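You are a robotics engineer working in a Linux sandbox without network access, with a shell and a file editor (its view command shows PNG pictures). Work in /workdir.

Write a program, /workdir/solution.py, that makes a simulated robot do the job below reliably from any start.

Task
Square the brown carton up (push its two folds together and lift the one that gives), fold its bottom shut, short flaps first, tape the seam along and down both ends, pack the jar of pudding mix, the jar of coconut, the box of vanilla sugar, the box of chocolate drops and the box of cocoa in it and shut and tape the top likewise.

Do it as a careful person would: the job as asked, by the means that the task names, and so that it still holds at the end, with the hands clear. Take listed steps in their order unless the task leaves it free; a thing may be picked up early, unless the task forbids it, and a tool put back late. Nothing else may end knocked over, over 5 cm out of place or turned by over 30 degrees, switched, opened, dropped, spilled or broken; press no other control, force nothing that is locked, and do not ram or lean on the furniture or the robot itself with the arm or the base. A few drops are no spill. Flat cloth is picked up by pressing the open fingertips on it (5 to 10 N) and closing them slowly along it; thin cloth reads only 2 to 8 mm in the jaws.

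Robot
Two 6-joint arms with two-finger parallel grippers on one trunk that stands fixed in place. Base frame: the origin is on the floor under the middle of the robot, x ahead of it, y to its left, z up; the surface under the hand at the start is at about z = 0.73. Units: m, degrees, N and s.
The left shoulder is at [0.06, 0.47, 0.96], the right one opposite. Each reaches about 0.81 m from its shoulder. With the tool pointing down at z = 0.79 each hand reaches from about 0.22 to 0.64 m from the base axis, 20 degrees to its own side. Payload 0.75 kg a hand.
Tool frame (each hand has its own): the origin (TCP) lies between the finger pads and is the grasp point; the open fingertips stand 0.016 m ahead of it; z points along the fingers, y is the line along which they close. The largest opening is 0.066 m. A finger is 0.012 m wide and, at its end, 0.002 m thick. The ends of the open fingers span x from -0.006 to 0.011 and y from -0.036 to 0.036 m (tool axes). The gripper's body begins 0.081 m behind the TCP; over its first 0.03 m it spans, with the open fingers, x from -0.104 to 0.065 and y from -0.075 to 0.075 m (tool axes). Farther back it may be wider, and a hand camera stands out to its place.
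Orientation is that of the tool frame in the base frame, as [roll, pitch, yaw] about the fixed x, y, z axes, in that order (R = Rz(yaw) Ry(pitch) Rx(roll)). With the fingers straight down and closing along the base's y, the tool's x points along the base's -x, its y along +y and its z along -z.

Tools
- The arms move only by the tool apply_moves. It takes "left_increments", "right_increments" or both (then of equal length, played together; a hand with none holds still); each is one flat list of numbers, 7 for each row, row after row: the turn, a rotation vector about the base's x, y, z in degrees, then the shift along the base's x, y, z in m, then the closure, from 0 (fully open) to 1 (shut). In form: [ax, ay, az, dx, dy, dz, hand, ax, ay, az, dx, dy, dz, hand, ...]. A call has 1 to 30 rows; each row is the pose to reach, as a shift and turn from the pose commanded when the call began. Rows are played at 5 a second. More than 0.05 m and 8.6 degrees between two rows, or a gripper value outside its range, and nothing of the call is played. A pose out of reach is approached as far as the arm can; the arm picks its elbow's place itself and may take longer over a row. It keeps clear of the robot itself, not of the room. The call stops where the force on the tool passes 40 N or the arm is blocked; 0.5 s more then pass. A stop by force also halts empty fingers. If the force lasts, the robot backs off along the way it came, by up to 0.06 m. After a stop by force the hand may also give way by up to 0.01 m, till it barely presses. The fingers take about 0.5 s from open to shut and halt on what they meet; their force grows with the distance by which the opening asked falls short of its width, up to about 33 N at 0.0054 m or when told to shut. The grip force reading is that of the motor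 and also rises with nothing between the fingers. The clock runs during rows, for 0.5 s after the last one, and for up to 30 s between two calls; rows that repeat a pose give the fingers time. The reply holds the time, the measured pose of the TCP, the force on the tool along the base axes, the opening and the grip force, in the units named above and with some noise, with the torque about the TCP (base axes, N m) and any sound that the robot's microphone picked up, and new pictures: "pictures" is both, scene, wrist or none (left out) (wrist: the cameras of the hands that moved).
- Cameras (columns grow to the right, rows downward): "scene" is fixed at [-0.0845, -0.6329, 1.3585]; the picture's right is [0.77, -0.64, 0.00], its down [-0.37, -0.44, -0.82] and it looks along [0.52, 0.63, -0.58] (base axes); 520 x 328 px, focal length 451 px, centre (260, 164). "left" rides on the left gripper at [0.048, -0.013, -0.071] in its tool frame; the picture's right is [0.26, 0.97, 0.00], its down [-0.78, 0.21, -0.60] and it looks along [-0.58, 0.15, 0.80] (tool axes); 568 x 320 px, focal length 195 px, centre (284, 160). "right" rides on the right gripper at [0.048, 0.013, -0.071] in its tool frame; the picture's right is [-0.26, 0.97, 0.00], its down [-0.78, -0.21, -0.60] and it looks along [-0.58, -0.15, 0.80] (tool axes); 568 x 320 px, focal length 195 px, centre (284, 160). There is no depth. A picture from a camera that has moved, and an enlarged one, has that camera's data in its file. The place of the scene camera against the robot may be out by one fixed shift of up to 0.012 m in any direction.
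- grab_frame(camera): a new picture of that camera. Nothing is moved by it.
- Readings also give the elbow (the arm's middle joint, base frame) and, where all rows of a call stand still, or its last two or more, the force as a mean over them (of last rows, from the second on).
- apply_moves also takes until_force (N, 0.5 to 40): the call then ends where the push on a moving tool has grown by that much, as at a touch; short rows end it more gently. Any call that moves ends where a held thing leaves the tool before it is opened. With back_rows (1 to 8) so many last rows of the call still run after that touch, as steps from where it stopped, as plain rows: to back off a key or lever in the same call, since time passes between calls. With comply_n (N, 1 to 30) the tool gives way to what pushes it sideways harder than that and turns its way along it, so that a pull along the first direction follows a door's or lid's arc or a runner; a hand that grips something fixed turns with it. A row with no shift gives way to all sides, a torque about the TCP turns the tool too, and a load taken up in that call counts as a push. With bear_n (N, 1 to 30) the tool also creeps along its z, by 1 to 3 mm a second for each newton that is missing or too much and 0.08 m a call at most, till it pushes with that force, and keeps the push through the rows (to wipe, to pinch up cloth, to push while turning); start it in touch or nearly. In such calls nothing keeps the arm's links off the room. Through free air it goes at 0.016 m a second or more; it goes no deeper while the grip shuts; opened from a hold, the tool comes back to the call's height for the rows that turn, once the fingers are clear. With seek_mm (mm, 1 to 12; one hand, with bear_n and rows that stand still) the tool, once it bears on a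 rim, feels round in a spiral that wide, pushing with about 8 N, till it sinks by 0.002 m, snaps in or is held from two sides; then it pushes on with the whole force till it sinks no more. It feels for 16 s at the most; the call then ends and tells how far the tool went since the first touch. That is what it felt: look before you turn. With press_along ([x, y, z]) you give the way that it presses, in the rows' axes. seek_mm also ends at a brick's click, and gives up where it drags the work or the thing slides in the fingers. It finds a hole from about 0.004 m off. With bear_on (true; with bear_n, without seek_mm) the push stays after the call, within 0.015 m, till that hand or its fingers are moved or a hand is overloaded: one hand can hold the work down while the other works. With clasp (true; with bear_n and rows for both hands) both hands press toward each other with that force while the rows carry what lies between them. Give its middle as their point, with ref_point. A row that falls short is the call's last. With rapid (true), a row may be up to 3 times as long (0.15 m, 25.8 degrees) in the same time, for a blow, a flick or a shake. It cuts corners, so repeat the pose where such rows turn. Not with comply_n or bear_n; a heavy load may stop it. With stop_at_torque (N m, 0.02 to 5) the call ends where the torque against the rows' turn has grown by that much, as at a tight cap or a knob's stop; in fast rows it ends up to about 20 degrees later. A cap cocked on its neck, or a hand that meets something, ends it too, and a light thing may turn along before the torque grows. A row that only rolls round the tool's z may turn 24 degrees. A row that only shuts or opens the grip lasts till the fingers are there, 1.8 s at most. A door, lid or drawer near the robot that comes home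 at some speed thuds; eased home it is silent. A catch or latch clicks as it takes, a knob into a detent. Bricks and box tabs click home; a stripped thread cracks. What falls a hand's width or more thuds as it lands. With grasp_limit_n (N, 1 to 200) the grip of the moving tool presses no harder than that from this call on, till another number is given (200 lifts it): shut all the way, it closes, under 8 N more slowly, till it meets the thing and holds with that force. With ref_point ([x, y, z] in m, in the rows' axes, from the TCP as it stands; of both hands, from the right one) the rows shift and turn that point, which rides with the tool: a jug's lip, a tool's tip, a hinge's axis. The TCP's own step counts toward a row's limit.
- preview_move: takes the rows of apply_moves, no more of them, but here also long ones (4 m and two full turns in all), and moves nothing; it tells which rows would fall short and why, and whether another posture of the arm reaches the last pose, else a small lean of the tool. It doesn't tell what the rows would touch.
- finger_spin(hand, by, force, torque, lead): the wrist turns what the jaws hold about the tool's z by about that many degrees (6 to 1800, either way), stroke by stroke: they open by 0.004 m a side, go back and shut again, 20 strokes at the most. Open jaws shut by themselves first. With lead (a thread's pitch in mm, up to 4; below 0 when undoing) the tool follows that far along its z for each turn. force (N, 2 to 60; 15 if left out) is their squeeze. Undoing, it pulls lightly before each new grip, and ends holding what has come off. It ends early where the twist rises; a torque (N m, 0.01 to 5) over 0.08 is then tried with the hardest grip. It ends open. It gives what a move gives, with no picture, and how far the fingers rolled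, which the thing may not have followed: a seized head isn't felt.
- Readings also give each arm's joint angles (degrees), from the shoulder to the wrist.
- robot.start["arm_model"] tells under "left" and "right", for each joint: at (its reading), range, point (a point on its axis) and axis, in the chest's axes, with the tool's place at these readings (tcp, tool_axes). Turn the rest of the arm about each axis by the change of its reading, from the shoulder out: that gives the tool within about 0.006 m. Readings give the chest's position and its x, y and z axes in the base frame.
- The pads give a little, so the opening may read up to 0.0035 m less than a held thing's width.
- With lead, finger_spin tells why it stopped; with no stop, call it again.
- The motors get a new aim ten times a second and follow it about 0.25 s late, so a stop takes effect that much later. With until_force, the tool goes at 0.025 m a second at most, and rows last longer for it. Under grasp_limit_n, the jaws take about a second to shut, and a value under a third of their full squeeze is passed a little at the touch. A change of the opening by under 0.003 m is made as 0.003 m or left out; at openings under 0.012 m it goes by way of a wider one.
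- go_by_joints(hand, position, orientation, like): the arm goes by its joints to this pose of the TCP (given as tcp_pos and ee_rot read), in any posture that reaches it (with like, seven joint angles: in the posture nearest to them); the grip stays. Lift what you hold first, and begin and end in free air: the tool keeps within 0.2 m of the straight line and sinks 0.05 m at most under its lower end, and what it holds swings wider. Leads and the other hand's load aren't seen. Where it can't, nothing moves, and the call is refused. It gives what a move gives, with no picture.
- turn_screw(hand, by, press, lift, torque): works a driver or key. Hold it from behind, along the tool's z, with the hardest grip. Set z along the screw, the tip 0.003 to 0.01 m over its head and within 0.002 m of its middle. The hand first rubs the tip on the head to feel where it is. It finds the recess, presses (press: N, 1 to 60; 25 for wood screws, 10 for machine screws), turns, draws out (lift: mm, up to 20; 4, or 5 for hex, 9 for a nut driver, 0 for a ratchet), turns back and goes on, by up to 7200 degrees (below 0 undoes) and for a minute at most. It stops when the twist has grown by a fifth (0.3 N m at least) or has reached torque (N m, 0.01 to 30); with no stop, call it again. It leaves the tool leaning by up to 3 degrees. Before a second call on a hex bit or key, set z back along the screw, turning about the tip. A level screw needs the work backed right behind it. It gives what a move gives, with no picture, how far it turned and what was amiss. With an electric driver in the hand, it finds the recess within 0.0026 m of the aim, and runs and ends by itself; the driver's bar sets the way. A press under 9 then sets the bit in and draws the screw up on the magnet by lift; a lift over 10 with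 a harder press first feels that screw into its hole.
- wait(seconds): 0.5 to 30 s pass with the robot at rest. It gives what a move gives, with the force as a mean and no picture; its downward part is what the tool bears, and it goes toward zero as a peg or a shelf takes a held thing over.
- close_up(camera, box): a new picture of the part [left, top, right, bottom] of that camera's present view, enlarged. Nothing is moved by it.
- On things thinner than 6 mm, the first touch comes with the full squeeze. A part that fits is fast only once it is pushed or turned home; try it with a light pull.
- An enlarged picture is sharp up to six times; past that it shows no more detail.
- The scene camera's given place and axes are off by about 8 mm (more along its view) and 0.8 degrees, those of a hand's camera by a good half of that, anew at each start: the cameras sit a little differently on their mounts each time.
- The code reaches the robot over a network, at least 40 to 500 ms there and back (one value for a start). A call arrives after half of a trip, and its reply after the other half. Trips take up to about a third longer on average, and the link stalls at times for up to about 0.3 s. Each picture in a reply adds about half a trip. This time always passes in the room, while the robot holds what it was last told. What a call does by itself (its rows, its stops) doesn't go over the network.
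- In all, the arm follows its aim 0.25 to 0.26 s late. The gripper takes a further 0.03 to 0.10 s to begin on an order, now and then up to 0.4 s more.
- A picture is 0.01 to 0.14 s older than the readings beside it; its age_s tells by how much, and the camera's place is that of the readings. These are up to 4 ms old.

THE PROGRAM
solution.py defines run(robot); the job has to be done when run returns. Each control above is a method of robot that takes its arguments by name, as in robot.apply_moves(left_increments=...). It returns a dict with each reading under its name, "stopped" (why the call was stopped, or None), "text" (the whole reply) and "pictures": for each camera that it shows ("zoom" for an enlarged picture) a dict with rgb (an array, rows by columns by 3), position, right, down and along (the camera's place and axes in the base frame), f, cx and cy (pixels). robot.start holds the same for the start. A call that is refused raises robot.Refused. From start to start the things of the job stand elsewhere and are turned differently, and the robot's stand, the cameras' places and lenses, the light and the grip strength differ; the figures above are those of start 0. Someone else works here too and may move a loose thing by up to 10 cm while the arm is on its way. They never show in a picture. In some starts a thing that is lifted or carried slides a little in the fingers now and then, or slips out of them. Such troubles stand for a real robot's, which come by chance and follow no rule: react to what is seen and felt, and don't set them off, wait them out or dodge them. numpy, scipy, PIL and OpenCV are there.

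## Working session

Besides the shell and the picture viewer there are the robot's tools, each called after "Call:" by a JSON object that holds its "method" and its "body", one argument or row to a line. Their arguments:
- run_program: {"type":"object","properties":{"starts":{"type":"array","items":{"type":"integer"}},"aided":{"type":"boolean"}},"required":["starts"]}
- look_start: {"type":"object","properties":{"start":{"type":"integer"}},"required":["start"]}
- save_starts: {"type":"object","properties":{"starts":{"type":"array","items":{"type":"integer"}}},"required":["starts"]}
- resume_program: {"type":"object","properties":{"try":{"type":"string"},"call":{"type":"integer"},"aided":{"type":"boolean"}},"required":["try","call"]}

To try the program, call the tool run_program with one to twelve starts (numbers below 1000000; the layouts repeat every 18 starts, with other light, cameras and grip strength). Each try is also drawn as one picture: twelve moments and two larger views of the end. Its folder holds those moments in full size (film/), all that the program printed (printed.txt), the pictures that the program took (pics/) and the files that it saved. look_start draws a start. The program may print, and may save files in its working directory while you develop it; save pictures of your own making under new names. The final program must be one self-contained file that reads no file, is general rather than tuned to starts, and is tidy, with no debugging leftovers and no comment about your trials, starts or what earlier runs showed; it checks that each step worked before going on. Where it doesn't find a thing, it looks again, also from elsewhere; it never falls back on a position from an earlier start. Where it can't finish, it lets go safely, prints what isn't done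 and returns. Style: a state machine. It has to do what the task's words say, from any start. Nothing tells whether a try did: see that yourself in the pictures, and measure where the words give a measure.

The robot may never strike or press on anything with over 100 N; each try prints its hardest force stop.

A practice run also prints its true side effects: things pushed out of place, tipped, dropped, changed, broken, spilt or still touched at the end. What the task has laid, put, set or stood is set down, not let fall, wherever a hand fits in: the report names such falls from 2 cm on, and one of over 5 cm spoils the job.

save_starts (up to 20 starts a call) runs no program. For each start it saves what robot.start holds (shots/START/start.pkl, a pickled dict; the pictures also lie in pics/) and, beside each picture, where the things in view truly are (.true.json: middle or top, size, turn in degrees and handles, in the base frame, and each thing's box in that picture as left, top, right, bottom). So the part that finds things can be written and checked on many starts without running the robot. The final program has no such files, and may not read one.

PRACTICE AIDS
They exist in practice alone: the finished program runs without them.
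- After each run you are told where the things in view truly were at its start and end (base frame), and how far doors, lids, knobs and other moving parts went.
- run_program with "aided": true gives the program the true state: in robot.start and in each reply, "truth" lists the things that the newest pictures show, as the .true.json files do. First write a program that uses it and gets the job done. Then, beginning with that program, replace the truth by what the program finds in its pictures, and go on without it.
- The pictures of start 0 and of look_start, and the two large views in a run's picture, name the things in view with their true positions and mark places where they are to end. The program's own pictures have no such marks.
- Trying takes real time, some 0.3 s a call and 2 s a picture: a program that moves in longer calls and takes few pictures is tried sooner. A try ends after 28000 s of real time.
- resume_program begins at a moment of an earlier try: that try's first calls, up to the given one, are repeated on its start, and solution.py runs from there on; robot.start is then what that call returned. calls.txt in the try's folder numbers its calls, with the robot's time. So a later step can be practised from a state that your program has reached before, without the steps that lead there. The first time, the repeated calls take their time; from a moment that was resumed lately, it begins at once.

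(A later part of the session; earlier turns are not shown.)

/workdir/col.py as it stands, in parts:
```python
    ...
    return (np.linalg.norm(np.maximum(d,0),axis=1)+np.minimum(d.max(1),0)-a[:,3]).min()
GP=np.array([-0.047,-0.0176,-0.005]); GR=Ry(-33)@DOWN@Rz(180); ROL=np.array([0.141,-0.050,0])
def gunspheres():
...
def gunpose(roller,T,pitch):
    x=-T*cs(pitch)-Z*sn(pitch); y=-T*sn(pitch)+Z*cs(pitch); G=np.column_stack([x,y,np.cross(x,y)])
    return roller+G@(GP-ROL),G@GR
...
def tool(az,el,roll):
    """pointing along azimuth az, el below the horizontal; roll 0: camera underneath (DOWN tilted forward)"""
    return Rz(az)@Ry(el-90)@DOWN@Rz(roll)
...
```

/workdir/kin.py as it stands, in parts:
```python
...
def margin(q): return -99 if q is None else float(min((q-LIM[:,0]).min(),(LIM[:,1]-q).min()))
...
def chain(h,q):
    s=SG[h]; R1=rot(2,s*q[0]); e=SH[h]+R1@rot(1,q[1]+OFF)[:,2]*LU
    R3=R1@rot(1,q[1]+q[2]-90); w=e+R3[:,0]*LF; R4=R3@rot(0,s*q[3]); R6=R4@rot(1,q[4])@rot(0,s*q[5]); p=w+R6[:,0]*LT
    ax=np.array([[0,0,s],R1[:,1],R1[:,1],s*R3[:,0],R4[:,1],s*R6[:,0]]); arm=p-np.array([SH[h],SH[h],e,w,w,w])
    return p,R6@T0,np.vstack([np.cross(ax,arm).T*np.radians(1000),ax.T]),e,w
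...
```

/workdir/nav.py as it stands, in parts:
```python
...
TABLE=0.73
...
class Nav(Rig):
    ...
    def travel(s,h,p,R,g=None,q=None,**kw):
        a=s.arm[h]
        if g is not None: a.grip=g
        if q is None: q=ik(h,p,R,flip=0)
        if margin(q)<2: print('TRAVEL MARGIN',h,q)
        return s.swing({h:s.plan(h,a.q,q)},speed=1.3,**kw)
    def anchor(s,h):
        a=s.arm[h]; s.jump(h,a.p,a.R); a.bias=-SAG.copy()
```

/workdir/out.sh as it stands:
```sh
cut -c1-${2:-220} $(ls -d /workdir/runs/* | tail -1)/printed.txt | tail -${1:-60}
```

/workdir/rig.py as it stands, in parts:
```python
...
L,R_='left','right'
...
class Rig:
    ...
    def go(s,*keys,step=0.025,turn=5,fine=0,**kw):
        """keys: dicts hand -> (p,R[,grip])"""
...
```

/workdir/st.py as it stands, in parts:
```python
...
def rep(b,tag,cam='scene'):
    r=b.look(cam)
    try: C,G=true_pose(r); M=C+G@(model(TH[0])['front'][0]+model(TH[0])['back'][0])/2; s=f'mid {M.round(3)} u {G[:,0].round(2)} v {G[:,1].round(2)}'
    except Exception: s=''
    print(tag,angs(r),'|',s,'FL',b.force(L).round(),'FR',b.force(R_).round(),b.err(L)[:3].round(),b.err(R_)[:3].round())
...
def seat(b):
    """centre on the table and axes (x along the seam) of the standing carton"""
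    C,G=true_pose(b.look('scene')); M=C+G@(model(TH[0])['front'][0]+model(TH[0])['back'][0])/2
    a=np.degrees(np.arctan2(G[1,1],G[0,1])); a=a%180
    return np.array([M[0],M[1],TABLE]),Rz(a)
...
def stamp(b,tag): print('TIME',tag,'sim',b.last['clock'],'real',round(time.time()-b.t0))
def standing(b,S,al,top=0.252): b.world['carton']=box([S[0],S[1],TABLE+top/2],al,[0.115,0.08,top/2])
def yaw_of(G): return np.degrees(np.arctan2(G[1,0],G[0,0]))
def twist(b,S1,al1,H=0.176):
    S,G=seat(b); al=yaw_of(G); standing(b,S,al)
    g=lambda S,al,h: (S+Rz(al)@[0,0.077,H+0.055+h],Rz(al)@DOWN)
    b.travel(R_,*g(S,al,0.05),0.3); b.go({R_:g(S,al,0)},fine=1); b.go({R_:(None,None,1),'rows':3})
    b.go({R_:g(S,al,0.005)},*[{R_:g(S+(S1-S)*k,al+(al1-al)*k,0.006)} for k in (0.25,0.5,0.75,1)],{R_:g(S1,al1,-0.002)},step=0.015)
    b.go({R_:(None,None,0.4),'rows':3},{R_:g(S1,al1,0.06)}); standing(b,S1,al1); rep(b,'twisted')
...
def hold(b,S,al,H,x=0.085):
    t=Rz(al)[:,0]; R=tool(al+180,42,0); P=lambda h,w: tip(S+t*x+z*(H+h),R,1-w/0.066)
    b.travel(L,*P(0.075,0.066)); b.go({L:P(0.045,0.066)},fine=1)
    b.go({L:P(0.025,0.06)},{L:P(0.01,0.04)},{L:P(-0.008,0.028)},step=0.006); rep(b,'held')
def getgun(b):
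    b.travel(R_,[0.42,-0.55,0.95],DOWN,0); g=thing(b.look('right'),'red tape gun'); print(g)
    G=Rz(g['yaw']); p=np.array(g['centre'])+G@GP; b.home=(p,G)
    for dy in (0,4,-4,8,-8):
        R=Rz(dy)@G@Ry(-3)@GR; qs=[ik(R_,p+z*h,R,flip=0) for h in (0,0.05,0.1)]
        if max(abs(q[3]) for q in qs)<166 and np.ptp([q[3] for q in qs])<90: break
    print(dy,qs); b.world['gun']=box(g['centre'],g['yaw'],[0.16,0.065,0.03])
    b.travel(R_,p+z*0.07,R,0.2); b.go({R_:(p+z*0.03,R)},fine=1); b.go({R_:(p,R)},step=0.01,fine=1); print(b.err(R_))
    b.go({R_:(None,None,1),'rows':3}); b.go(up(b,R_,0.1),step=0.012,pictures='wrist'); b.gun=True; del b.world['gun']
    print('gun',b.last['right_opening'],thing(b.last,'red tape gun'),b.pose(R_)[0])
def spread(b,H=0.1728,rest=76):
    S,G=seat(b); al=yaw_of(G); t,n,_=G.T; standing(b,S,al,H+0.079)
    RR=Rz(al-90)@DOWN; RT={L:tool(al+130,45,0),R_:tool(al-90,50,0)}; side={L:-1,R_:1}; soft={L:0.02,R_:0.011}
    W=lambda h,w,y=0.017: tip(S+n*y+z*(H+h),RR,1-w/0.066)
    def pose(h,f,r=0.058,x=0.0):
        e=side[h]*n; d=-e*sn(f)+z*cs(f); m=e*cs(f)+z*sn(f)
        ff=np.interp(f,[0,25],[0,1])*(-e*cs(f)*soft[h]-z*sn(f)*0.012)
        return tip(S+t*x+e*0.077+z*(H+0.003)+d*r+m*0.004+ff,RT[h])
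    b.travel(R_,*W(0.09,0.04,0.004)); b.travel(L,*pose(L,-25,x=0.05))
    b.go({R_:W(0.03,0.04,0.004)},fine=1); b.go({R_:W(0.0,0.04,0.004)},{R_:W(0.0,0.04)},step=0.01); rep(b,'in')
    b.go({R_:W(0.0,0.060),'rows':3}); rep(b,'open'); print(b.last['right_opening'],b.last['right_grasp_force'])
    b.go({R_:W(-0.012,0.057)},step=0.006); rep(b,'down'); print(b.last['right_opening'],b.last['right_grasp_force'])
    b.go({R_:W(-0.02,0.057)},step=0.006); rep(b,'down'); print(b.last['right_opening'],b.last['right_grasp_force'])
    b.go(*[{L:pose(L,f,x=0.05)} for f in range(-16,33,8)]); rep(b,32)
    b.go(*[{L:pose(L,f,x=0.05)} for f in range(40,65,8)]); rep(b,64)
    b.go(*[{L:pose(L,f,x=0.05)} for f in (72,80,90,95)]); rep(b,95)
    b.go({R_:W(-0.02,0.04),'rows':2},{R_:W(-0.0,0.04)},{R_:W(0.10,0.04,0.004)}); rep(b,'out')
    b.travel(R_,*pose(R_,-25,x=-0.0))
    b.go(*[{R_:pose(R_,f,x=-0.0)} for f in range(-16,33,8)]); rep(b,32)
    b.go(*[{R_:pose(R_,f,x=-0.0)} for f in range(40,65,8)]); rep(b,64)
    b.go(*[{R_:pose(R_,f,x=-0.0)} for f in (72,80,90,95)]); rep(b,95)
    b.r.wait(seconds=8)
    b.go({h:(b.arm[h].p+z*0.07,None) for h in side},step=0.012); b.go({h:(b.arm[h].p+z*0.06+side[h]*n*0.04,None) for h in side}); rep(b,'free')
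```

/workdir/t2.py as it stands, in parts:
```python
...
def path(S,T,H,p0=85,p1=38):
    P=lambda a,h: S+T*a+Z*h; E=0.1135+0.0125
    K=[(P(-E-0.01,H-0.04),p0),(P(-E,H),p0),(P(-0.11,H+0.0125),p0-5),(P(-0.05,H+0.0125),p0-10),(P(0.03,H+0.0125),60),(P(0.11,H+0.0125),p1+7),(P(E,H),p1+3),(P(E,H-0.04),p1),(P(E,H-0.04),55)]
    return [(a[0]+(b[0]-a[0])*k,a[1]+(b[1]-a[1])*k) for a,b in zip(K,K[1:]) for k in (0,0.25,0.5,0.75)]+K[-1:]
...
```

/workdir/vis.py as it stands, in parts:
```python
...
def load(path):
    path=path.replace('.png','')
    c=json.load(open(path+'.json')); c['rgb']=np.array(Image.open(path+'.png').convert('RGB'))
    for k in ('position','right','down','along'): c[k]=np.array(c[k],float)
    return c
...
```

```bash
cd /workdir; sh out.sh 40 230; tail -3 $(ls -d runs/* | tail -1)/calls.txt; ls log1.pkl
```

```text
TIME 0 sim 273.6 real 0
FAR left [ 0.0012 -0.0005  0.0331]
twisted bB=0.3 fB=-0.4 fT=0.3 lB=76.1 rB=76.9 w=87.4 | mid [ 0.411 -0.108  0.856] u [-0.  0. -1.] v [-0.63  0.77  0.  ] FL [-2.  3.  1.] FR [ 2.  1. -8.] [-1.  2. -5.] [-2.  1. -1.]
TIME 2 sim 294.4 real 46
in bB=0.3 fB=-0.4 fT=0.3 lB=76.1 rB=76.9 w=87.4 | mid [ 0.411 -0.108  0.856] u [-0. -0. -1.] v [-0.63  0.77 -0.  ] FL [-14.  10.  -2.] FR [15. 14. -0.] [-1.  0. -1.] [ 2. -1. -5.]
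open bB=0.3 bT=0.6 fB=-0.4 lB=73.9 rB=74.9 w=87.9 | mid [ 0.411 -0.108  0.856] u [ 0.  0. -1.] v [-0.64  0.77 -0.  ] FL [-7.  5. -0.] FR [3. 4. 7.] [-1.  0. -1.] [ 1. -1. -2.]
0.0542 0.0
down bB=0.3 bT=0.6 fB=-0.4 lB=78.8 rB=79.8 w=87.9 | mid [ 0.411 -0.108  0.856] u [ 0. -0. -1.] v [-0.64  0.77 -0.  ] FL [-7.  6.  0.] FR [ 4.  3. 11.] [-0.  0. -1.] [ 1. -1.  4.]
0.0511 0.1
down bB=0.3 bT=1.0 fB=-1.4 fT=-0.5 lB=82.0 rB=83.1 w=88.0 | mid [ 0.412 -0.107  0.856] u [ 0. -0. -1.] v [-0.64  0.77 -0.  ] FL [-6.  4.  0.] FR [ 2.  1. 13.] [-0.  0. -1.] [ 2. -0.  8.]
0.0497 0.0
32 bB=23.6 fB=-1.5 fT=0.8 lB=83.5 rB=85.0 w=89.0 | mid [ 0.409 -0.107  0.856] u [-0. -0. -1.] v [-0.65  0.76 -0.  ] FL [20. -4.  2.] FR [-3. -3. 12.] [20. 14. -4.] [ 1. -0.  7.]
64 bB=57.3 fB=-2.5 fT=1.8 lB=86.7 rB=88.5 w=88.7 | mid [ 0.408 -0.108  0.856] u [ 0. -0. -1.] v [-0.65  0.76 -0.  ] FL [0. 9. 9.] FR [-1. -2.  7.] [13.  8.  8.] [-0. -1.  2.]
FAR left [0.0109 0.0012 0.0348]
95 bB=61.9 bT=-0.3 fB=-2.8 fT=1.9 lB=87.5 rB=88.9 w=88.5 | mid [ 0.41  -0.11   0.856] u [ 0. -0. -1.] v [-0.64  0.77 -0.  ] FL [ 2.  7. 24.] FR [-0. -6.  7.] [11.  1. 35.] [ 1. -3.  1.]
out bB=90.3 bT=0.3 fB=-1.3 lB=90.0 rB=90.0 w=89.2 | mid [ 0.409 -0.111  0.856] u [ 0.  0. -1.] v [-0.63  0.78  0.  ] FL [ 5. -4. 14.] FR [-15. -13.  -7.] [ 4. -2. 15.] [-2. -2. -0.]
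32 bB=88.0 fB=1.4 fT=-0.5 lB=95.5 rB=89.6 w=89.2 | mid [ 0.455 -0.078  0.856] u [-0. -0. -1.] v [-0.69  0.72  0.  ] FL [ 3. -4.  8.] FR [-8. -7. -0.] [ 3. -1.  6.] [0. 0. 2.]
64 bB=87.0 fB=1.5 fT=-0.5 lB=97.0 rB=89.6 w=88.1 | mid [ 0.46  -0.073  0.856] u [-0. -0. -1.] v [-0.72  0.69 -0.  ] FL [ 2. -2.  7.] FR [ -9. -10.   2.] [ 3. -1.  5.] [-1.  1.  2.]
95 bB=86.8 fB=1.5 fT=-0.5 lB=97.9 rB=89.6 w=87.5 | mid [ 0.462 -0.07   0.856] u [-0. -0. -1.] v [-0.73  0.68  0.  ] FL [ 2. -1.  7.] FR [0. 2. 5.] [ 3. -0.  4.] [-2. -1.  2.]
free bB=52.3 fB=1.5 fT=-0.4 lB=85.6 rB=88.6 w=88.0 | mid [ 0.46  -0.069  0.856] u [-0. -0. -1.] v [-0.73  0.68 -0.  ] FL [-16.  14.  -6.] FR [ 4.  2. -6.] [ 1.  2. -9.] [-3.  0. -2.]
TIME 3 sim 357.7 real 197
{'name': 'red tape gun', 'centre': [0.534, -0.572, 0.759], 'size': [0.307, 0.125, 0.058], 'yaw': 0.0, 'tilt': 0, 'foot_top_z': [0.73, 0.788], 'handles': [[0.44, -0.589, 0.759]]}
0 [array([-21.1206,  30.7085, 124.2192, 125.9867,  15.1741,  35.687 ]), array([-21.1206,  21.8034, 124.8795,  93.7314,  12.2541,  68.8274]), array([-21.1206,  13.762 , 123.8428,  56.4324,  14.7255, 107.1003])]
[ 1.9 -0.1  1.2  0.1 -0.2 -0.1]
gun 0.022 {'name': 'red tape gun', 'centre': [0.533, -0.572, 0.838], 'size': [0.307, 0.125, 0.058], 'yaw': 0.0, 'tilt': 16, 'foot_top_z': [0.767, 0.909], 'handles': [[0.443, -0.589, 0.864]]} [ 0.4828 -0.5858  0.8449]
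TIME 4 sim 379.6 real 242
held bB=90.3 bT=4.7 fB=1.4 lB=90.0 rB=90.0 w=87.4 | mid [ 0.454 -0.072  0.856] u [-0. -0. -1.] v [-0.76  0.65 -0.  ] FL [ 1. -4. 12.] FR [  5.  -0. -12.] [-0. -5. 14.] [-2.  3. -5.]
TIME 5 sim 388.8 real 274
179 385.6 s apply_moves
180 388.8 s apply_moves
181 389.2 s grab_frame
log1.pkl
```

```bash
cd /workdir; ls runs/053_start15/pics | grep png | tr '\n' ' '; sed -n 136,182p runs/053_start15/calls.txt | tr '\n' ';'
```

```text
159_scene.png 163_scene.png 171_scene.png 172_scene.png 178_scene.png 180_scene.png 182_scene.png 184_scene.png 186_scene.png 188_scene.png 190_scene.png 192_scene.png 195_scene.png 197_scene.png 199_scene.png 203_scene.png 204_scene.png 206_right.png 213_right.png 219_scene.png 136 299.3 s apply_moves;137 303.2 s apply_moves;138 304.8 s apply_moves;139 305.9 s apply_moves;140 307.9 s apply_moves;141 308.3 s grab_frame;142 315.7 s apply_moves;143 316.1 s grab_frame;144 317.9 s apply_moves;145 318.4 s grab_frame;146 319.9 s apply_moves;147 320.4 s grab_frame;148 323.0 s apply_moves;149 323.5 s grab_frame;150 325.6 s apply_moves;151 326.0 s grab_frame;152 327.9 s apply_moves;153 328.4 s grab_frame;154 331.4 s apply_moves;155 331.8 s grab_frame;156 337.3 s apply_moves;157 339.6 s apply_moves;158 340.1 s grab_frame;159 342.1 s apply_moves;160 342.5 s grab_frame;161 344.5 s apply_moves;162 344.9 s grab_frame;163 354.1 s wait;164 356.2 s apply_moves;165 357.7 s apply_moves;166 358.2 s grab_frame;167 358.8 s grab_frame;168 362.6 s apply_moves;169 363.0 s grab_frame;170 369.4 s apply_moves;171 370.8 s apply_moves;172 371.9 s apply_moves;173 373.7 s apply_moves;174 374.9 s apply_moves;175 376.8 s apply_moves;176 379.6 s apply_moves;177 383.2 s apply_moves;178 384.5 s apply_moves;179 385.6 s apply_moves;180 388.8 s apply_moves;181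 389.2 s grab_frame;
```

```bash
cd /workdir; P=runs/053_start15/pics; python - <<'E'
from PIL import Image
P='/workdir/runs/053_start15/pics/'
ims=[Image.open(P+f'{k}_scene.png').crop((160,0,400,260)).resize((420,455),Image.LANCZOS).point(lambda v:min(255,v*1.5)) for k in (188,192,195)]
M=Image.new('RGB',(1260,455))
for i,m in enumerate(ims): M.paste(m,(420*i,0))
M.save('/workdir/view/m.png')
E
python - <<'E'
import sys; sys.path.insert(0,'/workdir')
from st import *
log=pickle.load(open('/workdir/log1.pkl','rb'))
D=[]
for h,(p,R),q,F,T in log:
    qa=ik(h,p,R,q); J=chain(h,q)[2]; tau=-(J[:3].T/np.radians(1000)@F+J[3:].T@T)
    D.append(np.r_[qa-q,tau])
D=np.array(D)
for j in range(6):
    A=np.c_[D[:,j],np.ones(len(D))]; c=np.linalg.lstsq(A,D[:,6+j],rcond=None)[0]
    print(j,'Nm/deg',c,'rms',np.std(A@c-D[:,6+j]).round(2),'range',D[:,j].min().round(1),D[:,j].max().round(1))
E
```

```text
0 Nm/deg [ 3.1404 -0.2237] rms 1.02 range -0.5 2.2
1 Nm/deg [1.7376 2.0024] rms 3.11 range -3.1 2.2
2 Nm/deg [3.8268 0.9456] rms 1.73 range -1.8 1.9
3 Nm/deg [0.2257 0.0699] rms 0.48 range -1.3 1.0
4 Nm/deg [-1.5651 -0.5164] rms 1.88 range -1.1 0.7
5 Nm/deg [ 0.0036 -0.0127] rms 0.05 range -1.3 1.4
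```

View /workdir/view/m.png

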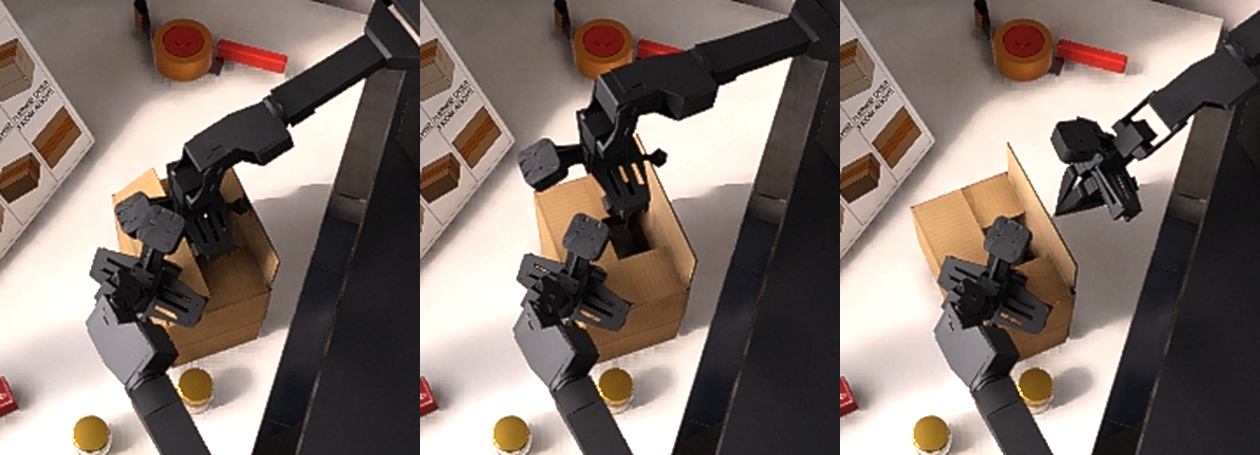

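```bash
cd /workdir; sed -i 's/GR=Ry(-33)@DOWN@Rz(180)/GR=Ry(-53)@DOWN@Rz(180)/' col.py; sed -i 's/G@Ry(-3)@GR/G@Ry(6)@GR/' st.py; python t2.py
```

```text
H 0.18 x 0.38 100   110   120   130   140   150   160   170   180   190   200   210   220   230
          0    .     .     .     .     .   22,57 33,55   .     .     .     .     .     .     .  
      -0.05    .     .     .     .   16,50 35,55 43,51 33,45   .     .     .     .     .     .  
       -0.1    .     .     .     .   32,49 45,52 49,48 42,43 30,36   .     .     .     .     .  
      -0.15    .     .     .   30,45 42,49 50,50 54,46 47,41 38,37 27,30   .     .     .     .  
       -0.2    .     .   26,44 36,46 44,51 51,48 54,45 41,41 30,39 21,35 16,33   .     .     .  
      -0.25    .   22,44 31,45 39,49 45,50 50,47 45,45 33,43 24,41 17,41   -     -     .     .  
H 0.18 x 0.42 100   110   120   130   140   150   160   170   180   190   200   210   220   230
          0    .     .     .     .     .   23,62   .     .     .     .     .     .     .     .  
      -0.05    .     .     .     .   17,53 36,56 30,50   .     .     .     .     .     .     .  
       -0.1    .     .     .     .   32,52 46,52 40,47 24,40   .     .     .     .     .     .  
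      -0.15    .     .     .   30,47 43,52 52,49 45,44 37,39   .     .     .     .     .     .  
       -0.2    .     .   27,45 40,48 48,50 55,47 49,42 40,38 28,31   .     .     .     .     .  
      -0.25    .   25,44 35,46 43,50 50,48 56,45 43,41 31,39 22,34 16,31   .     .     .     .  
H 0.18 x 0.46 100   110   120   130   140   150   160   170   180   190   200   210   220   230
          0    .     .     .     .     .     .     .     .     .     .     .     .     .     .  
      -0.05    .     .     .     .   15,59 25,57   .     .     .     .     .     .     .     .  
       -0.1    .     .     .     .   32,56 39,52   .     .     .     .     .     .     .     .  
      -0.15    .     .     .   29,50 43,53 44,48 34,42   .     .     .     .     .     .     .  
       -0.2    .     .   25,47 40,51 52,50 47,45 39,40 21,32   .     .     .     .     .     .  
      -0.25    .   23,45 37,47 47,51 55,47 49,43 42,38 31,32   .     .     .     .     .     .  
H 0.108 x 0.38 100   110   120   130   140   150   160   170   180   190   200   210   220   230
          0    .     .     .     .     .   19,44 34,42 27,36   .     .     .     .     .     .  
      -0.05    .     .     .     .   15,37 30,42 42,38 35,33 26,26   .     .     .     .     .  
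       -0.1    .     .     .   11,32 28,36 39,39 47,35 41,30 34,24 26,14   .     .     .     .  
      -0.15    .     .    8,30 26,32 37,37 47,36 51,33 44,28 31,23 18,14  8, 5   .     .     .  
       -0.2    .    8,30 24,30 35,33 45,37 54,35 46,31 35,27 22,24 10,18  3,15  4,59   -     .  
      -0.25   9,31 24,29 35,32 44,36 51,36 47,33 37,30 26,28 14,27  4,26   -    2,69  4,78   -  
H 0.108 x 0.42 100   110   120   130   140   150   160   170   180   190   200   210   220   230
          0    .     .     .     .     .   20,48 27,43   .     .     .     .     .     .     .  
      -0.05    .     .     .     .   15,41 31,43 34,38 25,31   .     .     .     .     .     .  
       -0.1    .     .     .   11,35 28,39 40,39 40,34 33,28 23,20   .     .     .     .     .  
      -0.15    .     .    6,32 26,34 37,39 48,36 44,31 38,26 29,18 17, 7   .     .     .     .  
       -0.2    .    2,30 24,31 35,35 45,37 53,33 46,29 33,24 20,17  9, 8  4,23   .     .     .  
      -0.25    .   22,30 34,33 44,37 53,35 48,31 36,27 24,24 12,17  3,13  4,57   -     .     .  
H 0.108 x 0.46 100   110   120   130   140   150   160   170   180   190   200   210   220   230
          0    .     .     .     .     .   20,50   .     .     .     .     .     .     .     .  
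      -0.05    .     .     .     .   15,45 31,44 24,37   .     .     .     .     .     .     .  
       -0.1    .     .     .    9,38 28,44 39,39 31,33 20,26   .     .     .     .     .     .  
      -0.15    .     .     .   25,38 37,40 43,35 36,30 27,23   .     .     .     .     .     .  
       -0.2    .     .   22,34 35,38 45,37 45,32 39,27 32,21 20,10   .     .     .     .     .  
      -0.25    .   20,31 32,35 43,38 53,34 47,30 36,25 23,18 12, 9  5,11   .     .     .     .  
[[ 20.  18.  74.  23.  58. -49.]
 [ 21.  17.  68.  21.  64. -45.]
 [ 26.  11.  74.  15.  60. -41.]
 [ 37.   2.  86.   3.  52. -29.]
 [ 64.  -3.  98. -34.  51.   7.]
 [ 88.   6.  95. -57.  68.  30.]
 [ 92.  11.  95. -61.  71.  35.]
 [ 94.  15.  99. -66.  70.  43.]
 [ 83.   5. 101. -51.  58.  34.]]
[[ 16.  -3. 101.   7.  45. -19.]
 [ 17.  -4.  95.   5.  52. -16.]
 [ 25.  -5.  94.  -6.  53.  -6.]
 [ 41.  -4.  94. -22.  57.  12.]
 [ 65.   8.  83. -44.  73.  32.]
 [ 79.  32.  57. -56.  93.  31.]
 [ 82.  39.  49. -58.  97.  30.]
 [ 83.  43.  53. -60.  95.  35.]
 [ 77.  26.  70. -49.  82.  41.]]
```

```bash
cd /workdir; python - <<'E'
s=open('/workdir/st.py').read()
i=s.index('def spread(')
s=s[:i]+'''def spread(b,H=0.1728,rest=76):
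    S,G=seat(b); al=yaw_of(G); t,n,_=G.T; standing(b,S,al,H+0.079)
    RR=Rz(al-90)@DOWN; RT={L:tool(al+130,45,0),R_:tool(al-90,50,0)}; side={L:-1,R_:1}; soft={L:0.02,R_:0.011}
    W=lambda h,w,y=0.008: tip(S+n*y+z*(H+h),RR,1-w/0.066)
    def pose(h,f,r=0.055,x=0.03):
        e=side[h]*n; d=-e*sn(f)+z*cs(f); m=e*cs(f)+z*sn(f)
        ff=np.interp(f,[0,25],[0,1])*(-e*cs(f)*soft[h]-z*sn(f)*0.01)
        return tip(S+t*x+e*0.077+z*(H+0.003)+d*r+m*0.004+ff,RT[h])
    b.travel(R_,*W(0.09,0.04,0.004)); b.travel(L,*pose(L,-25,x=0.05))
    b.go({R_:W(0.03,0.04,0.004)},fine=1); b.go({R_:W(0.0,0.04)},{R_:W(0.0,0.062),'rows':3},{R_:W(-0.022,0.062)},step=0.008); rep(b,'down')
    b.go(*[{L:pose(L,f,x=0.05)} for f in (-16,-8,0,8,16,24,32,40,48,56,62)]); rep(b,62)
    b.r.wait(seconds=2)
    b.go(*[{L:pose(L,f,x=0.05)} for f in (50,38,26,14,0)]); rep(b,0)
    b.go({R_:W(-0.022,0.04),'rows':2},{R_:W(-0.0,0.04)},{R_:W(0.11,0.04,0.004)}); rep(b,'out')
    b.travel(R_,*pose(R_,-30)); rep(b,'there')
    b.go({L:pose(L,16),R_:pose(R_,-5)},{L:pose(L,24),R_:pose(R_,8)},{L:pose(L,30),R_:pose(R_,20)},{L:pose(L,36),R_:pose(R_,32)},step=0.008); rep(b,32)
    b.go(*[{h:pose(h,f) for h in side} for f in (40,48,56,64)]); rep(b,64)
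    b.go(*[{h:pose(h,f) for h in side} for f in (72,80,90,95)]); rep(b,95)
    b.r.wait(seconds=8)
    b.go({h:(b.arm[h].p+z*0.07,None) for h in side},step=0.012); b.go({h:(b.arm[h].p+z*0.06+side[h]*n*0.04,None) for h in side}); rep(b,'free')
def tapes(b,tag,cam='scene'):
    rep(b,tag,cam); r=b.last
    print('    ',[t for t in r['truth'] if 'tape' in t['name']])
'''
open('/workdir/st.py','w').write(s)
E
cat > solution.py <<'E'
import sys,time; sys.path.insert(0,'/workdir')
from st import *
def run(robot):
    b=Nav(robot); stamp(b,0)
    b.go({L:(b.arm[L].p+[-0.05,0.15,0.03],None),R_:(b.arm[R_].p+[0,-0.08,0.06],None)})
    for h in SG: b.anchor(h)
    twist(b,np.array([0.41,-0.13,TABLE]),145); stamp(b,2)
    spread(b); stamp(b,3)
    S,G=seat(b); al=yaw_of(G); standing(b,S,al,0.23)
    getgun(b); stamp(b,4)
    hold(b,S,al,0.178); stamp(b,5)
    S,G=seat(b); al=yaw_of(G); standing(b,S,al,0.18); T=G[:,0]; H=0.178
    b.travel(R_,*gunpose(S-T*0.16+z*(H-0.04),T,85),1); tapes(b,'before'); print(b.pose(R_)[0]+b.pose(R_)[1]@GR.T@(-GP)); stamp(b,6)
E
```

```text
(no output)
```

Call:
{"method": "resume_program", "body": {
  "try": "runs/047_start15",
  "call": 123,
  "aided": true
}}

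```text
start 15: the program crashed; ended at 381 s after 53 calls; force stops 0; side effects: carton left bottom is still touched; tape gun is still touched; picture: runs/054_start15/film.png
truly, at the start (base frame, m): jar of pudding mix middle [0.342, 0.039, 0.763], turned -177.0 degrees; brown carton inside top [0.366, -0.17, 0.808], turned -85.0 degrees; jar of coconut middle [0.458, 0.146, 0.763], turned 45.0 degrees; box of vanilla sugar middle [0.339, 0.197, 0.748], turned 158.0 degrees; box of chocolate drops middle [0.631, 0.171, 0.749], turned 46.0 degrees; box of cocoa middle [0.504, 0.269, 0.761], turned -164.0 degrees; brown carton left wall middle [0.407, -0.131, 0.738], turned to 2.0 degrees (shut 90.0, open 0.0); brown carton left bottom flap middle [0.322, -0.139, 0.738], turned to 0.0 degrees (shut 90.0, open 0.0); brown carton front bottom flap middle [0.322, -0.174, 0.732], turned to 0.0 degrees (shut 90.0, open 0.0); brown carton left top flap middle [0.491, -0.123, 0.738], turned to 0.0 degrees (shut 90.0, open 0.0); brown carton front top flap middle [0.499, -0.158, 0.732], turned to 0.0 degrees (shut 90.0, open 0.0); brown carton back wall middle [0.423, -0.315, 0.741], turned to 178.0 degrees (shut 90.0, open 0.0); brown carton back bottom flap middle [0.335, -0.323, 0.741], turned to 0.0 degrees (shut 90.0, open 0.0); brown carton back top flap middle [0.512, -0.307, 0.741], turned to 0.0 degrees (shut 90.0, open 0.0); carton leaflet middle [0.797, -0.151, 0.863], turned -103.0 degrees
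truly, at the end (base frame, m): brown carton middle [0.446, -0.149, 0.856], turned -20.0 degrees; jar of pudding mix middle [0.342, 0.056, 0.763], turned -175.0 degrees; brown carton inside top [0.472, -0.077, 0.901], turned -20.0 degrees; jar of coconut middle [0.46, 0.172, 0.763], turned 51.0 degrees; box of vanilla sugar middle [0.339, 0.197, 0.748], turned 158.0 degrees; box of chocolate drops middle [0.631, 0.171, 0.749], turned 46.0 degrees; box of cocoa middle [0.504, 0.269, 0.761], turned -164.0 degrees; brown carton back bottom flap middle [0.503, -0.006, 0.945], turned to -1.0 degrees (shut 90.0, open 0.0); brown carton left bottom flap middle [0.405, -0.055, 0.901], turned to 93.4 degrees (shut 90.0, open 0.0); red tape gun middle [0.535, -0.574, 0.841], turned -1.0 degrees; brown carton back wall middle [0.503, -0.007, 0.856], turned to 92.4 degrees (shut 90.0, open 0.0); brown carton left wall middle [0.369, -0.04, 0.856], turned to 87.6 degrees (shut 90.0, open 0.0); brown carton right bottom flap middle [0.546, -0.102, 0.912], turned to 76.3 degrees (shut 90.0, open 0.0); brown carton back top flap middle [0.503, -0.008, 0.768], turned to 1.3 degrees (shut 90.0, open 0.0); brown carton front bottom flap middle [0.446, -0.149, 0.945], turned to 0.9 degrees (shut 90.0, open 0.0); brown carton left top flap middle [0.369, -0.04, 0.772], turned to -0.0 degrees (shut 90.0, open 0.0)
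truly, parts that move: brown carton left wall turns from 90 (shut) to 0 (open) degrees: 2 at the start, 2 to 92.4 on the way, 87.6 at the end; brown carton left bottom flap turns from 90 (shut) to 0 (open) degrees: 0 at the start, 0 to 108.3 on the way, 93.4 at the end; brown carton front bottom flap turns from 90 (shut) to 0 (open) degrees: 0 at the start, -0.6 to 12.4 on the way, 0.9 at the end; brown carton left top flap turns from 90 (shut) to 0 (open) degrees: 0 at the start, 0 to 0 on the way, -0 at the end; brown carton front top flap turns from 90 (shut) to 0 (open) degrees: 0 at the start, -1.7 to 3.1 on the way, 0.9 at the end; brown carton back wall turns from 90 (shut) to 0 (open) degrees: 178 at the start, 87.6 to 178 on the way, 92.4 at the end; brown carton back bottom flap turns from 90 (shut) to 0 (open) degrees: 0 at the start, -2.5 to 12.5 on the way, -1 at the end; brown carton back top flap turns from 90 (shut) to 0 (open) degrees: 0 at the start, 0 to 3.5 on the way, 1.3 at the end
0. 0. 0.]
free bB=-1.1 fB=1.3 fT=-1.2 lB=76.1 rB=76.9 w=89.3 | mid [ 0.498 -0.056  0.975] u [ 0.25  0.2  -0.95] v [-0.69  0.72 -0.03] FL [-20.  16. -12.] FR [ 2.  2. -7.] [ 1. -0.  7.] [ 5.  3. 18.]
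TIME 3 sim 349.6 real 175
{'name': 'red tape gun', 'centre': [0.534, -0.572, 0.759], 'size': [0.307, 0.125, 0.058], 'yaw': 0.0, 'tilt': 0, 'foot_top_z': [0.73, 0.788], 'handles': [[0.44, -0.589, 0.759]]}
0 [array([-23.0595,  33.6189, 129.0671, 146.9017,  31.64  ,  12.8391]), array([-23.0595,  23.6867, 130.6593, 137.3816,  25.0281,  23.6298]), array([-23.0595,  14.4175, 130.4735, 118.917 ,  19.1028,  43.4996])]
SWING OFF right [-22.2  16.6 128.9 116.3  17.4  46.7] [-23.0595  19.8715 130.7999 131.4069  22.4534  30.1541]
[-2.8 -0.6  5.7  0.6  2.3 -1. ]
gun 0.0217 {'name': 'red tape gun', 'centre': [0.533, -0.572, 0.837], 'size': [0.307, 0.125, 0.058], 'yaw': -1.0, 'tilt': 12, 'foot_top_z': [0.776, 0.899], 'handles': [[0.441, -0.589, 0.855]]} [ 0.4816 -0.5858  0.8458]
TIME 4 sim 370.7 real 231
held bB=-1.0 bT=1.3 fB=0.9 lB=92.6 rB=76.3 w=87.6 | mid [ 0.474 -0.078  0.856] u [-0.  0. -1.] v [-0.94  0.34  0.  ] FL [ 2. -3.  7.] FR [  4.  -3. -11.] [-0. -1.  9.] [-4.  2. -5.]
TIME 5 sim 379.1 real 251
TRAVEL MARGIN right None
Traceback (most recent call last):
  File "solution.py", line 13, in run
    b.travel(R_,*gunpose(S-T*0.16+z*(H-0.04),T,85),1); tapes(b,'before'); print(b.pose(R_)[0]+b.pose(R_)[1]@GR.T@(-GP)); stamp(b,6)
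    ~~~~~~~~^^^^^^^^^^^^^^^^^^^^^^^^^^^^^^^^^^^^^^^^^
  File "/workdir/nav.py", line 43, in travel
    return s.swing({h:s.plan(h,a.q,q)},speed=1.3,**kw)
                      ~~~~~~^^^^^^^^^
  File "/workdir/nav.py", line 19, in plan
    r0,r1=s.room(h,q0,other),s.room(h,q1,other); p0,p1=fk(h,q0)[0],fk(h,q1)[0]
                             ~~~~~~^^^^^^^^^^^^
  File "/workdir/nav.py", line 15, in room
    A=s.body(h,q)
  File "/workdir/nav.py", line 12, in body
    A=arm(h,q,0.066*(1-s.arm[h].grip))[:-6]
      ~~~^^^^^^^^^^^^^^^^^^^^^^^^^^^^^
  File "/workdir/col.py", line 18, in arm
    p,R,e,w=fk(h,q,True); t=np.linspace(0,1,8)[:,None]
            ~~^^^^^^^^^^
  File "/workdir/kin.py", line 8, in fk
    s=SG[h]; R=Rz(s*q[0]); e=SH[h]+R@Ry(q[1]+OFF)@[0,0,LU]
                    ~^^^
TypeError: 'NoneType' object is not subscriptable
```

```bash
cd /workdir; sh out.sh 40 230; tail -3 $(ls -d runs/* | tail -1)/calls.txt
```

```text
64 bB=12.1 fB=4.1 fT=-1.5 lB=76.9 rB=77.1 w=89.9 | mid [ 0.448 -0.106  0.857] u [-0.01 -0.01 -1.  ] v [-0.66  0.75 -0.  ] FL [-2.  3.  0.] FR [ 1.  0. -0.] [0. 0. 0.] [0. 0. 0.]
STOP stopped in row 7 (left hand): the arm was blocked; the commanded pose is now the measured one
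95 bB=10.4 fB=2.2 fT=-1.2 lB=76.2 rB=77.1 w=89.5 | mid [ 0.454 -0.104  0.856] u [ 0. -0. -1.] v [-0.69  0.73 -0.  ] FL [-7.  7. -2.] FR [-0.  0. -6.] [0. 0. 0.] [0. 0. 0.]
free bB=-1.1 fB=1.3 fT=-1.2 lB=76.1 rB=76.9 w=89.3 | mid [ 0.498 -0.056  0.975] u [ 0.25  0.2  -0.95] v [-0.69  0.72 -0.03] FL [-20.  16. -12.] FR [ 2.  2. -7.] [ 1. -0.  7.] [ 5.  3. 18.]
TIME 3 sim 349.6 real 175
{'name': 'red tape gun', 'centre': [0.534, -0.572, 0.759], 'size': [0.307, 0.125, 0.058], 'yaw': 0.0, 'tilt': 0, 'foot_top_z': [0.73, 0.788], 'handles': [[0.44, -0.589, 0.759]]}
0 [array([-23.0595,  33.6189, 129.0671, 146.9017,  31.64  ,  12.8391]), array([-23.0595,  23.6867, 130.6593, 137.3816,  25.0281,  23.6298]), array([-23.0595,  14.4175, 130.4735, 118.917 ,  19.1028,  43.4996])]
SWING OFF right [-22.2  16.6 128.9 116.3  17.4  46.7] [-23.0595  19.8715 130.7999 131.4069  22.4534  30.1541]
[-2.8 -0.6  5.7  0.6  2.3 -1. ]
gun 0.0217 {'name': 'red tape gun', 'centre': [0.533, -0.572, 0.837], 'size': [0.307, 0.125, 0.058], 'yaw': -1.0, 'tilt': 12, 'foot_top_z': [0.776, 0.899], 'handles': [[0.441, -0.589, 0.855]]} [ 0.4816 -0.5858  0.8458]
TIME 4 sim 370.7 real 231
held bB=-1.0 bT=1.3 fB=0.9 lB=92.6 rB=76.3 w=87.6 | mid [ 0.474 -0.078  0.856] u [-0.  0. -1.] v [-0.94  0.34  0.  ] FL [ 2. -3.  7.] FR [  4.  -3. -11.] [-0. -1.  9.] [-4.  2. -5.]
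TIME 5 sim 379.1 real 251
TRAVEL MARGIN right None
Traceback (most recent call last):
  File "solution.py", line 13, in run
    b.travel(R_,*gunpose(S-T*0.16+z*(H-0.04),T,85),1); tapes(b,'before'); print(b.pose(R_)[0]+b.pose(R_)[1]@GR.T@(-GP)); stamp(b,6)
    ~~~~~~~~^^^^^^^^^^^^^^^^^^^^^^^^^^^^^^^^^^^^^^^^^
  File "/workdir/nav.py", line 43, in travel
    return s.swing({h:s.plan(h,a.q,q)},speed=1.3,**kw)
                      ~~~~~~^^^^^^^^^
  File "/workdir/nav.py", line 19, in plan
    r0,r1=s.room(h,q0,other),s.room(h,q1,other); p0,p1=fk(h,q0)[0],fk(h,q1)[0]
                             ~~~~~~^^^^^^^^^^^^
  File "/workdir/nav.py", line 15, in room
    A=s.body(h,q)
  File "/workdir/nav.py", line 12, in body
    A=arm(h,q,0.066*(1-s.arm[h].grip))[:-6]
      ~~~^^^^^^^^^^^^^^^^^^^^^^^^^^^^^
  File "/workdir/col.py", line 18, in arm
    p,R,e,w=fk(h,q,True); t=np.linspace(0,1,8)[:,None]
            ~~^^^^^^^^^^
  File "/workdir/kin.py", line 8, in fk
    s=SG[h]; R=Rz(s*q[0]); e=SH[h]+R@Ry(q[1]+OFF)@[0,0,LU]
                    ~^^^
TypeError: 'NoneType' object is not subscriptable
174 379.1 s apply_moves
175 379.5 s grab_frame
176 380.1 s grab_frame
```

```bash
cd /workdir; sh out.sh 100 250 | head -22
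```

```text
TIME 0 sim 273.6 real 0
FAR left [ 0.0012 -0.0005  0.0331]
twisted bB=0.3 fB=-0.6 fT=0.8 lB=76.1 rB=76.9 w=87.4 | mid [ 0.412 -0.128  0.856] u [ 0.  0. -1.] v [-0.81  0.59  0.  ] FL [-2.  2.  2.] FR [ 0.  1. -7.] [-0.  1. -5.] [-1.  0. -0.]
TIME 2 sim 295.2 real 43
down bB=0.3 fB=-0.6 fT=0.7 lB=95.6 rB=96.1 w=88.0 | mid [ 0.411 -0.129  0.856] u [-0. -0. -1.] v [-0.82  0.57 -0.  ] FL [-8.  8. -0.] FR [2. 2. 6.] [-2.  0.  1.] [ 1. -0.  1.]
62 bB=-2.5 fB=-0.6 fT=2.3 lB=108.2 rB=106.5 w=90.2 | mid [ 0.409 -0.146  0.867] u [ 0.03  0.15 -0.99] v [-0.98  0.19  0.  ] FL [5. 5. 6.] FR [-2. -6.  3.] [12.  9. -1.] [ 3. -7. -3.]
0 bB=-0.3 fB=-0.6 fT=1.7 lB=98.5 rB=99.7 w=92.4 | mid [ 0.408 -0.151  0.856] u [-0. -0. -1.] v [-1.    0.03  0.  ] FL [ 14. -15.  -2.] FR [-2. -3.  3.] [  1.  -2. -11.] [ 1. -6. -4.]
out bB=-0.3 fB=-0.6 lB=76.2 rB=77.1 w=92.1 | mid [ 0.409 -0.15   0.856] u [ 0.  0. -1.] v [-1.    0.03 -0.  ] FL [ 13. -14.  -2.] FR [-10. -10.  -7.] [  1.  -1. -10.] [ 2. -2. -4.]
there bB=-0.3 bT=1.4 fB=1.7 fT=-1.5 lB=76.1 rB=76.9 w=88.5 | mid [ 0.403 -0.123  0.856] u [ 0.  0. -1.] v [-1.    0.04 -0.  ] FL [ 10. -10.  -2.] FR [7. 4. 2.] [  1.  -0. -10.] [-1. -2.  7.]
FAR left [0.0472 0.0311 0.0068]
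32 bB=12.5 fB=12.4 fT=-1.7 lB=76.7 rB=77.0 w=89.9 | mid [ 0.428 -0.116  0.856] u [ 0. -0. -1.] v [-0.72  0.7  -0.  ] FL [ 2. 27.  3.] FR [-23. -23.   4.] [47. 31.  7.] [-6. -4. -2.]
STOP stopped in row 4 (left hand): the arm was blocked; the commanded pose is now the measured one
64 bB=12.1 fB=4.1 fT=-1.5 lB=76.9 rB=77.1 w=89.9 | mid [ 0.448 -0.106  0.857] u [-0.01 -0.01 -1.  ] v [-0.66  0.75 -0.  ] FL [-2.  3.  0.] FR [ 1.  0. -0.] [0. 0. 0.] [0. 0. 0.]
STOP stopped in row 7 (left hand): the arm was blocked; the commanded pose is now the measured one
95 bB=10.4 fB=2.2 fT=-1.2 lB=76.2 rB=77.1 w=89.5 | mid [ 0.454 -0.104  0.856] u [ 0. -0. -1.] v [-0.69  0.73 -0.  ] FL [-7.  7. -2.] FR [-0.  0. -6.] [0. 0. 0.] [0. 0. 0.]
free bB=-1.1 fB=1.3 fT=-1.2 lB=76.1 rB=76.9 w=89.3 | mid [ 0.498 -0.056  0.975] u [ 0.25  0.2  -0.95] v [-0.69  0.72 -0.03] FL [-20.  16. -12.] FR [ 2.  2. -7.] [ 1. -0.  7.] [ 5.  3. 18.]
TIME 3 sim 349.6 real 175
{'name': 'red tape gun', 'centre': [0.534, -0.572, 0.759], 'size': [0.307, 0.125, 0.058], 'yaw': 0.0, 'tilt': 0, 'foot_top_z': [0.73, 0.788], 'handles': [[0.44, -0.589, 0.759]]}
0 [array([-23.0595,  33.6189, 129.0671, 146.9017,  31.64  ,  12.8391]), array([-23.0595,  23.6867, 130.6593, 137.3816,  25.0281,  23.6298]), array([-23.0595,  14.4175, 130.4735, 118.917 ,  19.1028,  43.4996])]
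SWING OFF right [-22.2  16.6 128.9 116.3  17.4  46.7] [-23.0595  19.8715 130.7999 131.4069  22.4534  30.1541]
[-2.8 -0.6  5.7  0.6  2.3 -1. ]
gun 0.0217 {'name': 'red tape gun', 'centre': [0.533, -0.572, 0.837], 'size': [0.307, 0.125, 0.058], 'yaw': -1.0, 'tilt': 12, 'foot_top_z': [0.776, 0.899], 'handles': [[0.441, -0.589, 0.855]]} [ 0.4816 -0.5858  0.8458]
```

```bash
cd /workdir; python - <<'E'
import sys; sys.path.insert(0,'/workdir')
from st import *
S=np.array([0.41,-0.13,0.73]); al=145; G=Rz(al); t,n,_=G.T; H=0.1728
RR=Rz(al-90)@DOWN; side={L:-1,R_:1}
W=lambda h,w: tip(S+n*0.008+z*(H+h),RR,1-w/0.066)
qr=ik(R_,*W(-0.02,0.066)[:2],flip=0)
for daz,el,roll in ((130,45,0),(130,38,0),(115,40,0),(115,35,0),(100,38,0),(130,30,90),(130,30,-90),(115,25,90),(115,25,-90),(145,40,0)):
  for x in (0.0,0.02):
    o=[]
    for f in (-25,0,30,58):
        e=-n; d=-e*sn(f)+z*cs(f); m=e*cs(f)+z*sn(f)
        q=ik(L,*tip(S+t*x+e*0.077+z*(H+0.003)+d*0.055+m*0.004,tool(al+daz,el,roll))[:2],flip=0)
        o.append(f'{margin(q):.0f} {q[2]:.0f} {gap(arm(L,q),arm(R_,qr,0.055))*1000:.0f}' if q is not None else '-')
    print(daz,el,roll,x,o)
E
```

```text
130 45 0 0.0 ['29 57 19', '29 54 -1', '27 52 -13', '25 52 -11']
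130 45 0 0.02 ['34 66 26', '34 63 9', '32 62 3', '30 61 6']
130 38 0 0.0 ['32 65 22', '31 63 3', '30 61 -7', '28 61 -3']
130 38 0 0.02 ['36 72 28', '36 71 12', '34 69 7', '32 69 14']
115 40 0 0.0 ['22 46 24', '21 43 3', '20 42 -10', '18 42 -12']
115 40 0 0.02 ['28 57 28', '27 55 9', '26 53 -1', '24 54 1']
115 35 0 0.0 ['23 51 26', '23 49 6', '22 48 -6', '20 48 -5']
115 35 0 0.02 ['28 61 29', '28 59 12', '27 58 3', '25 58 6']
100 38 0 0.0 ['-', '-', '-', '-']
100 38 0 0.02 ['14 32 28', '13 29 8', '12 27 -5', '10 28 -7']
130 30 90 0.0 ['-1 73 23', '2 71 3', '4 70 -5', '3 70 0']
130 30 90 0.02 ['-4 80 27', '-2 78 12', '-1 77 11', '-2 77 10']
130 30 -90 0.0 ['32 72 23', '32 70 3', '31 69 -5', '29 69 -1']
130 30 -90 0.02 ['36 79 27', '36 77 12', '35 76 11', '33 76 15']
115 25 90 0.0 ['-1 60 26', '-3 59 6', '-4 58 -5', '-3 58 -0']
115 25 90 0.02 ['3 68 29', '1 67 12', '1 66 8', '2 66 9']
115 25 -90 0.0 ['23 58 26', '23 57 6', '22 56 -5', '21 56 -0']
115 25 -90 0.02 ['28 67 29', '28 66 12', '27 65 8', '25 65 11']
145 40 0 0.0 ['36 72 19', '36 70 1', '34 68 -4', '32 67 4']
145 40 0 0.02 ['40 79 27', '40 77 12', '38 75 12', '35 74 16']
```

```bash
cd /workdir; python - <<'E'
s=open('/workdir/st.py').read()
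s=s.replace("RT={L:tool(al+130,45,0),R_:tool(al-90,50,0)}; side={L:-1,R_:1}; soft","RT={L:tool(al+138,39,0),R_:tool(al-90,50,0)}; side={L:-1,R_:1}; soft")
s=s.replace("b.travel(L,*pose(L,-25,x=0.05))","b.travel(L,*pose(L,-25))")
s=s.replace("{R_:W(0.0,0.062),'rows':3},{R_:W(-0.022,0.062)},step=0.008); rep(b,'down')","step=0.01); b.go({R_:W(0.0,0.066)}); b.go({R_:W(-0.022,0.066)},step=0.006); rep(b,'down'); print(b.last['right_opening'])")
s=s.replace("""    b.go(*[{L:pose(L,f,x=0.05)} for f in (-16,-8,0,8,16,24,32,40,48,56,62)]); rep(b,62)
""","""    b.go(*[{L:pose(L,f)} for f in (-16,-8,0,8,16)]); rep(b,16)
    b.go(*[{L:pose(L,f)} for f in (24,32,40,48,56,62)]); rep(b,62)
""").replace("{L:pose(L,f,x=0.05)} for f in (50","{L:pose(L,f)} for f in (50")
open('/workdir/st.py','w').write(s)
E
```

```text
(no output)
```

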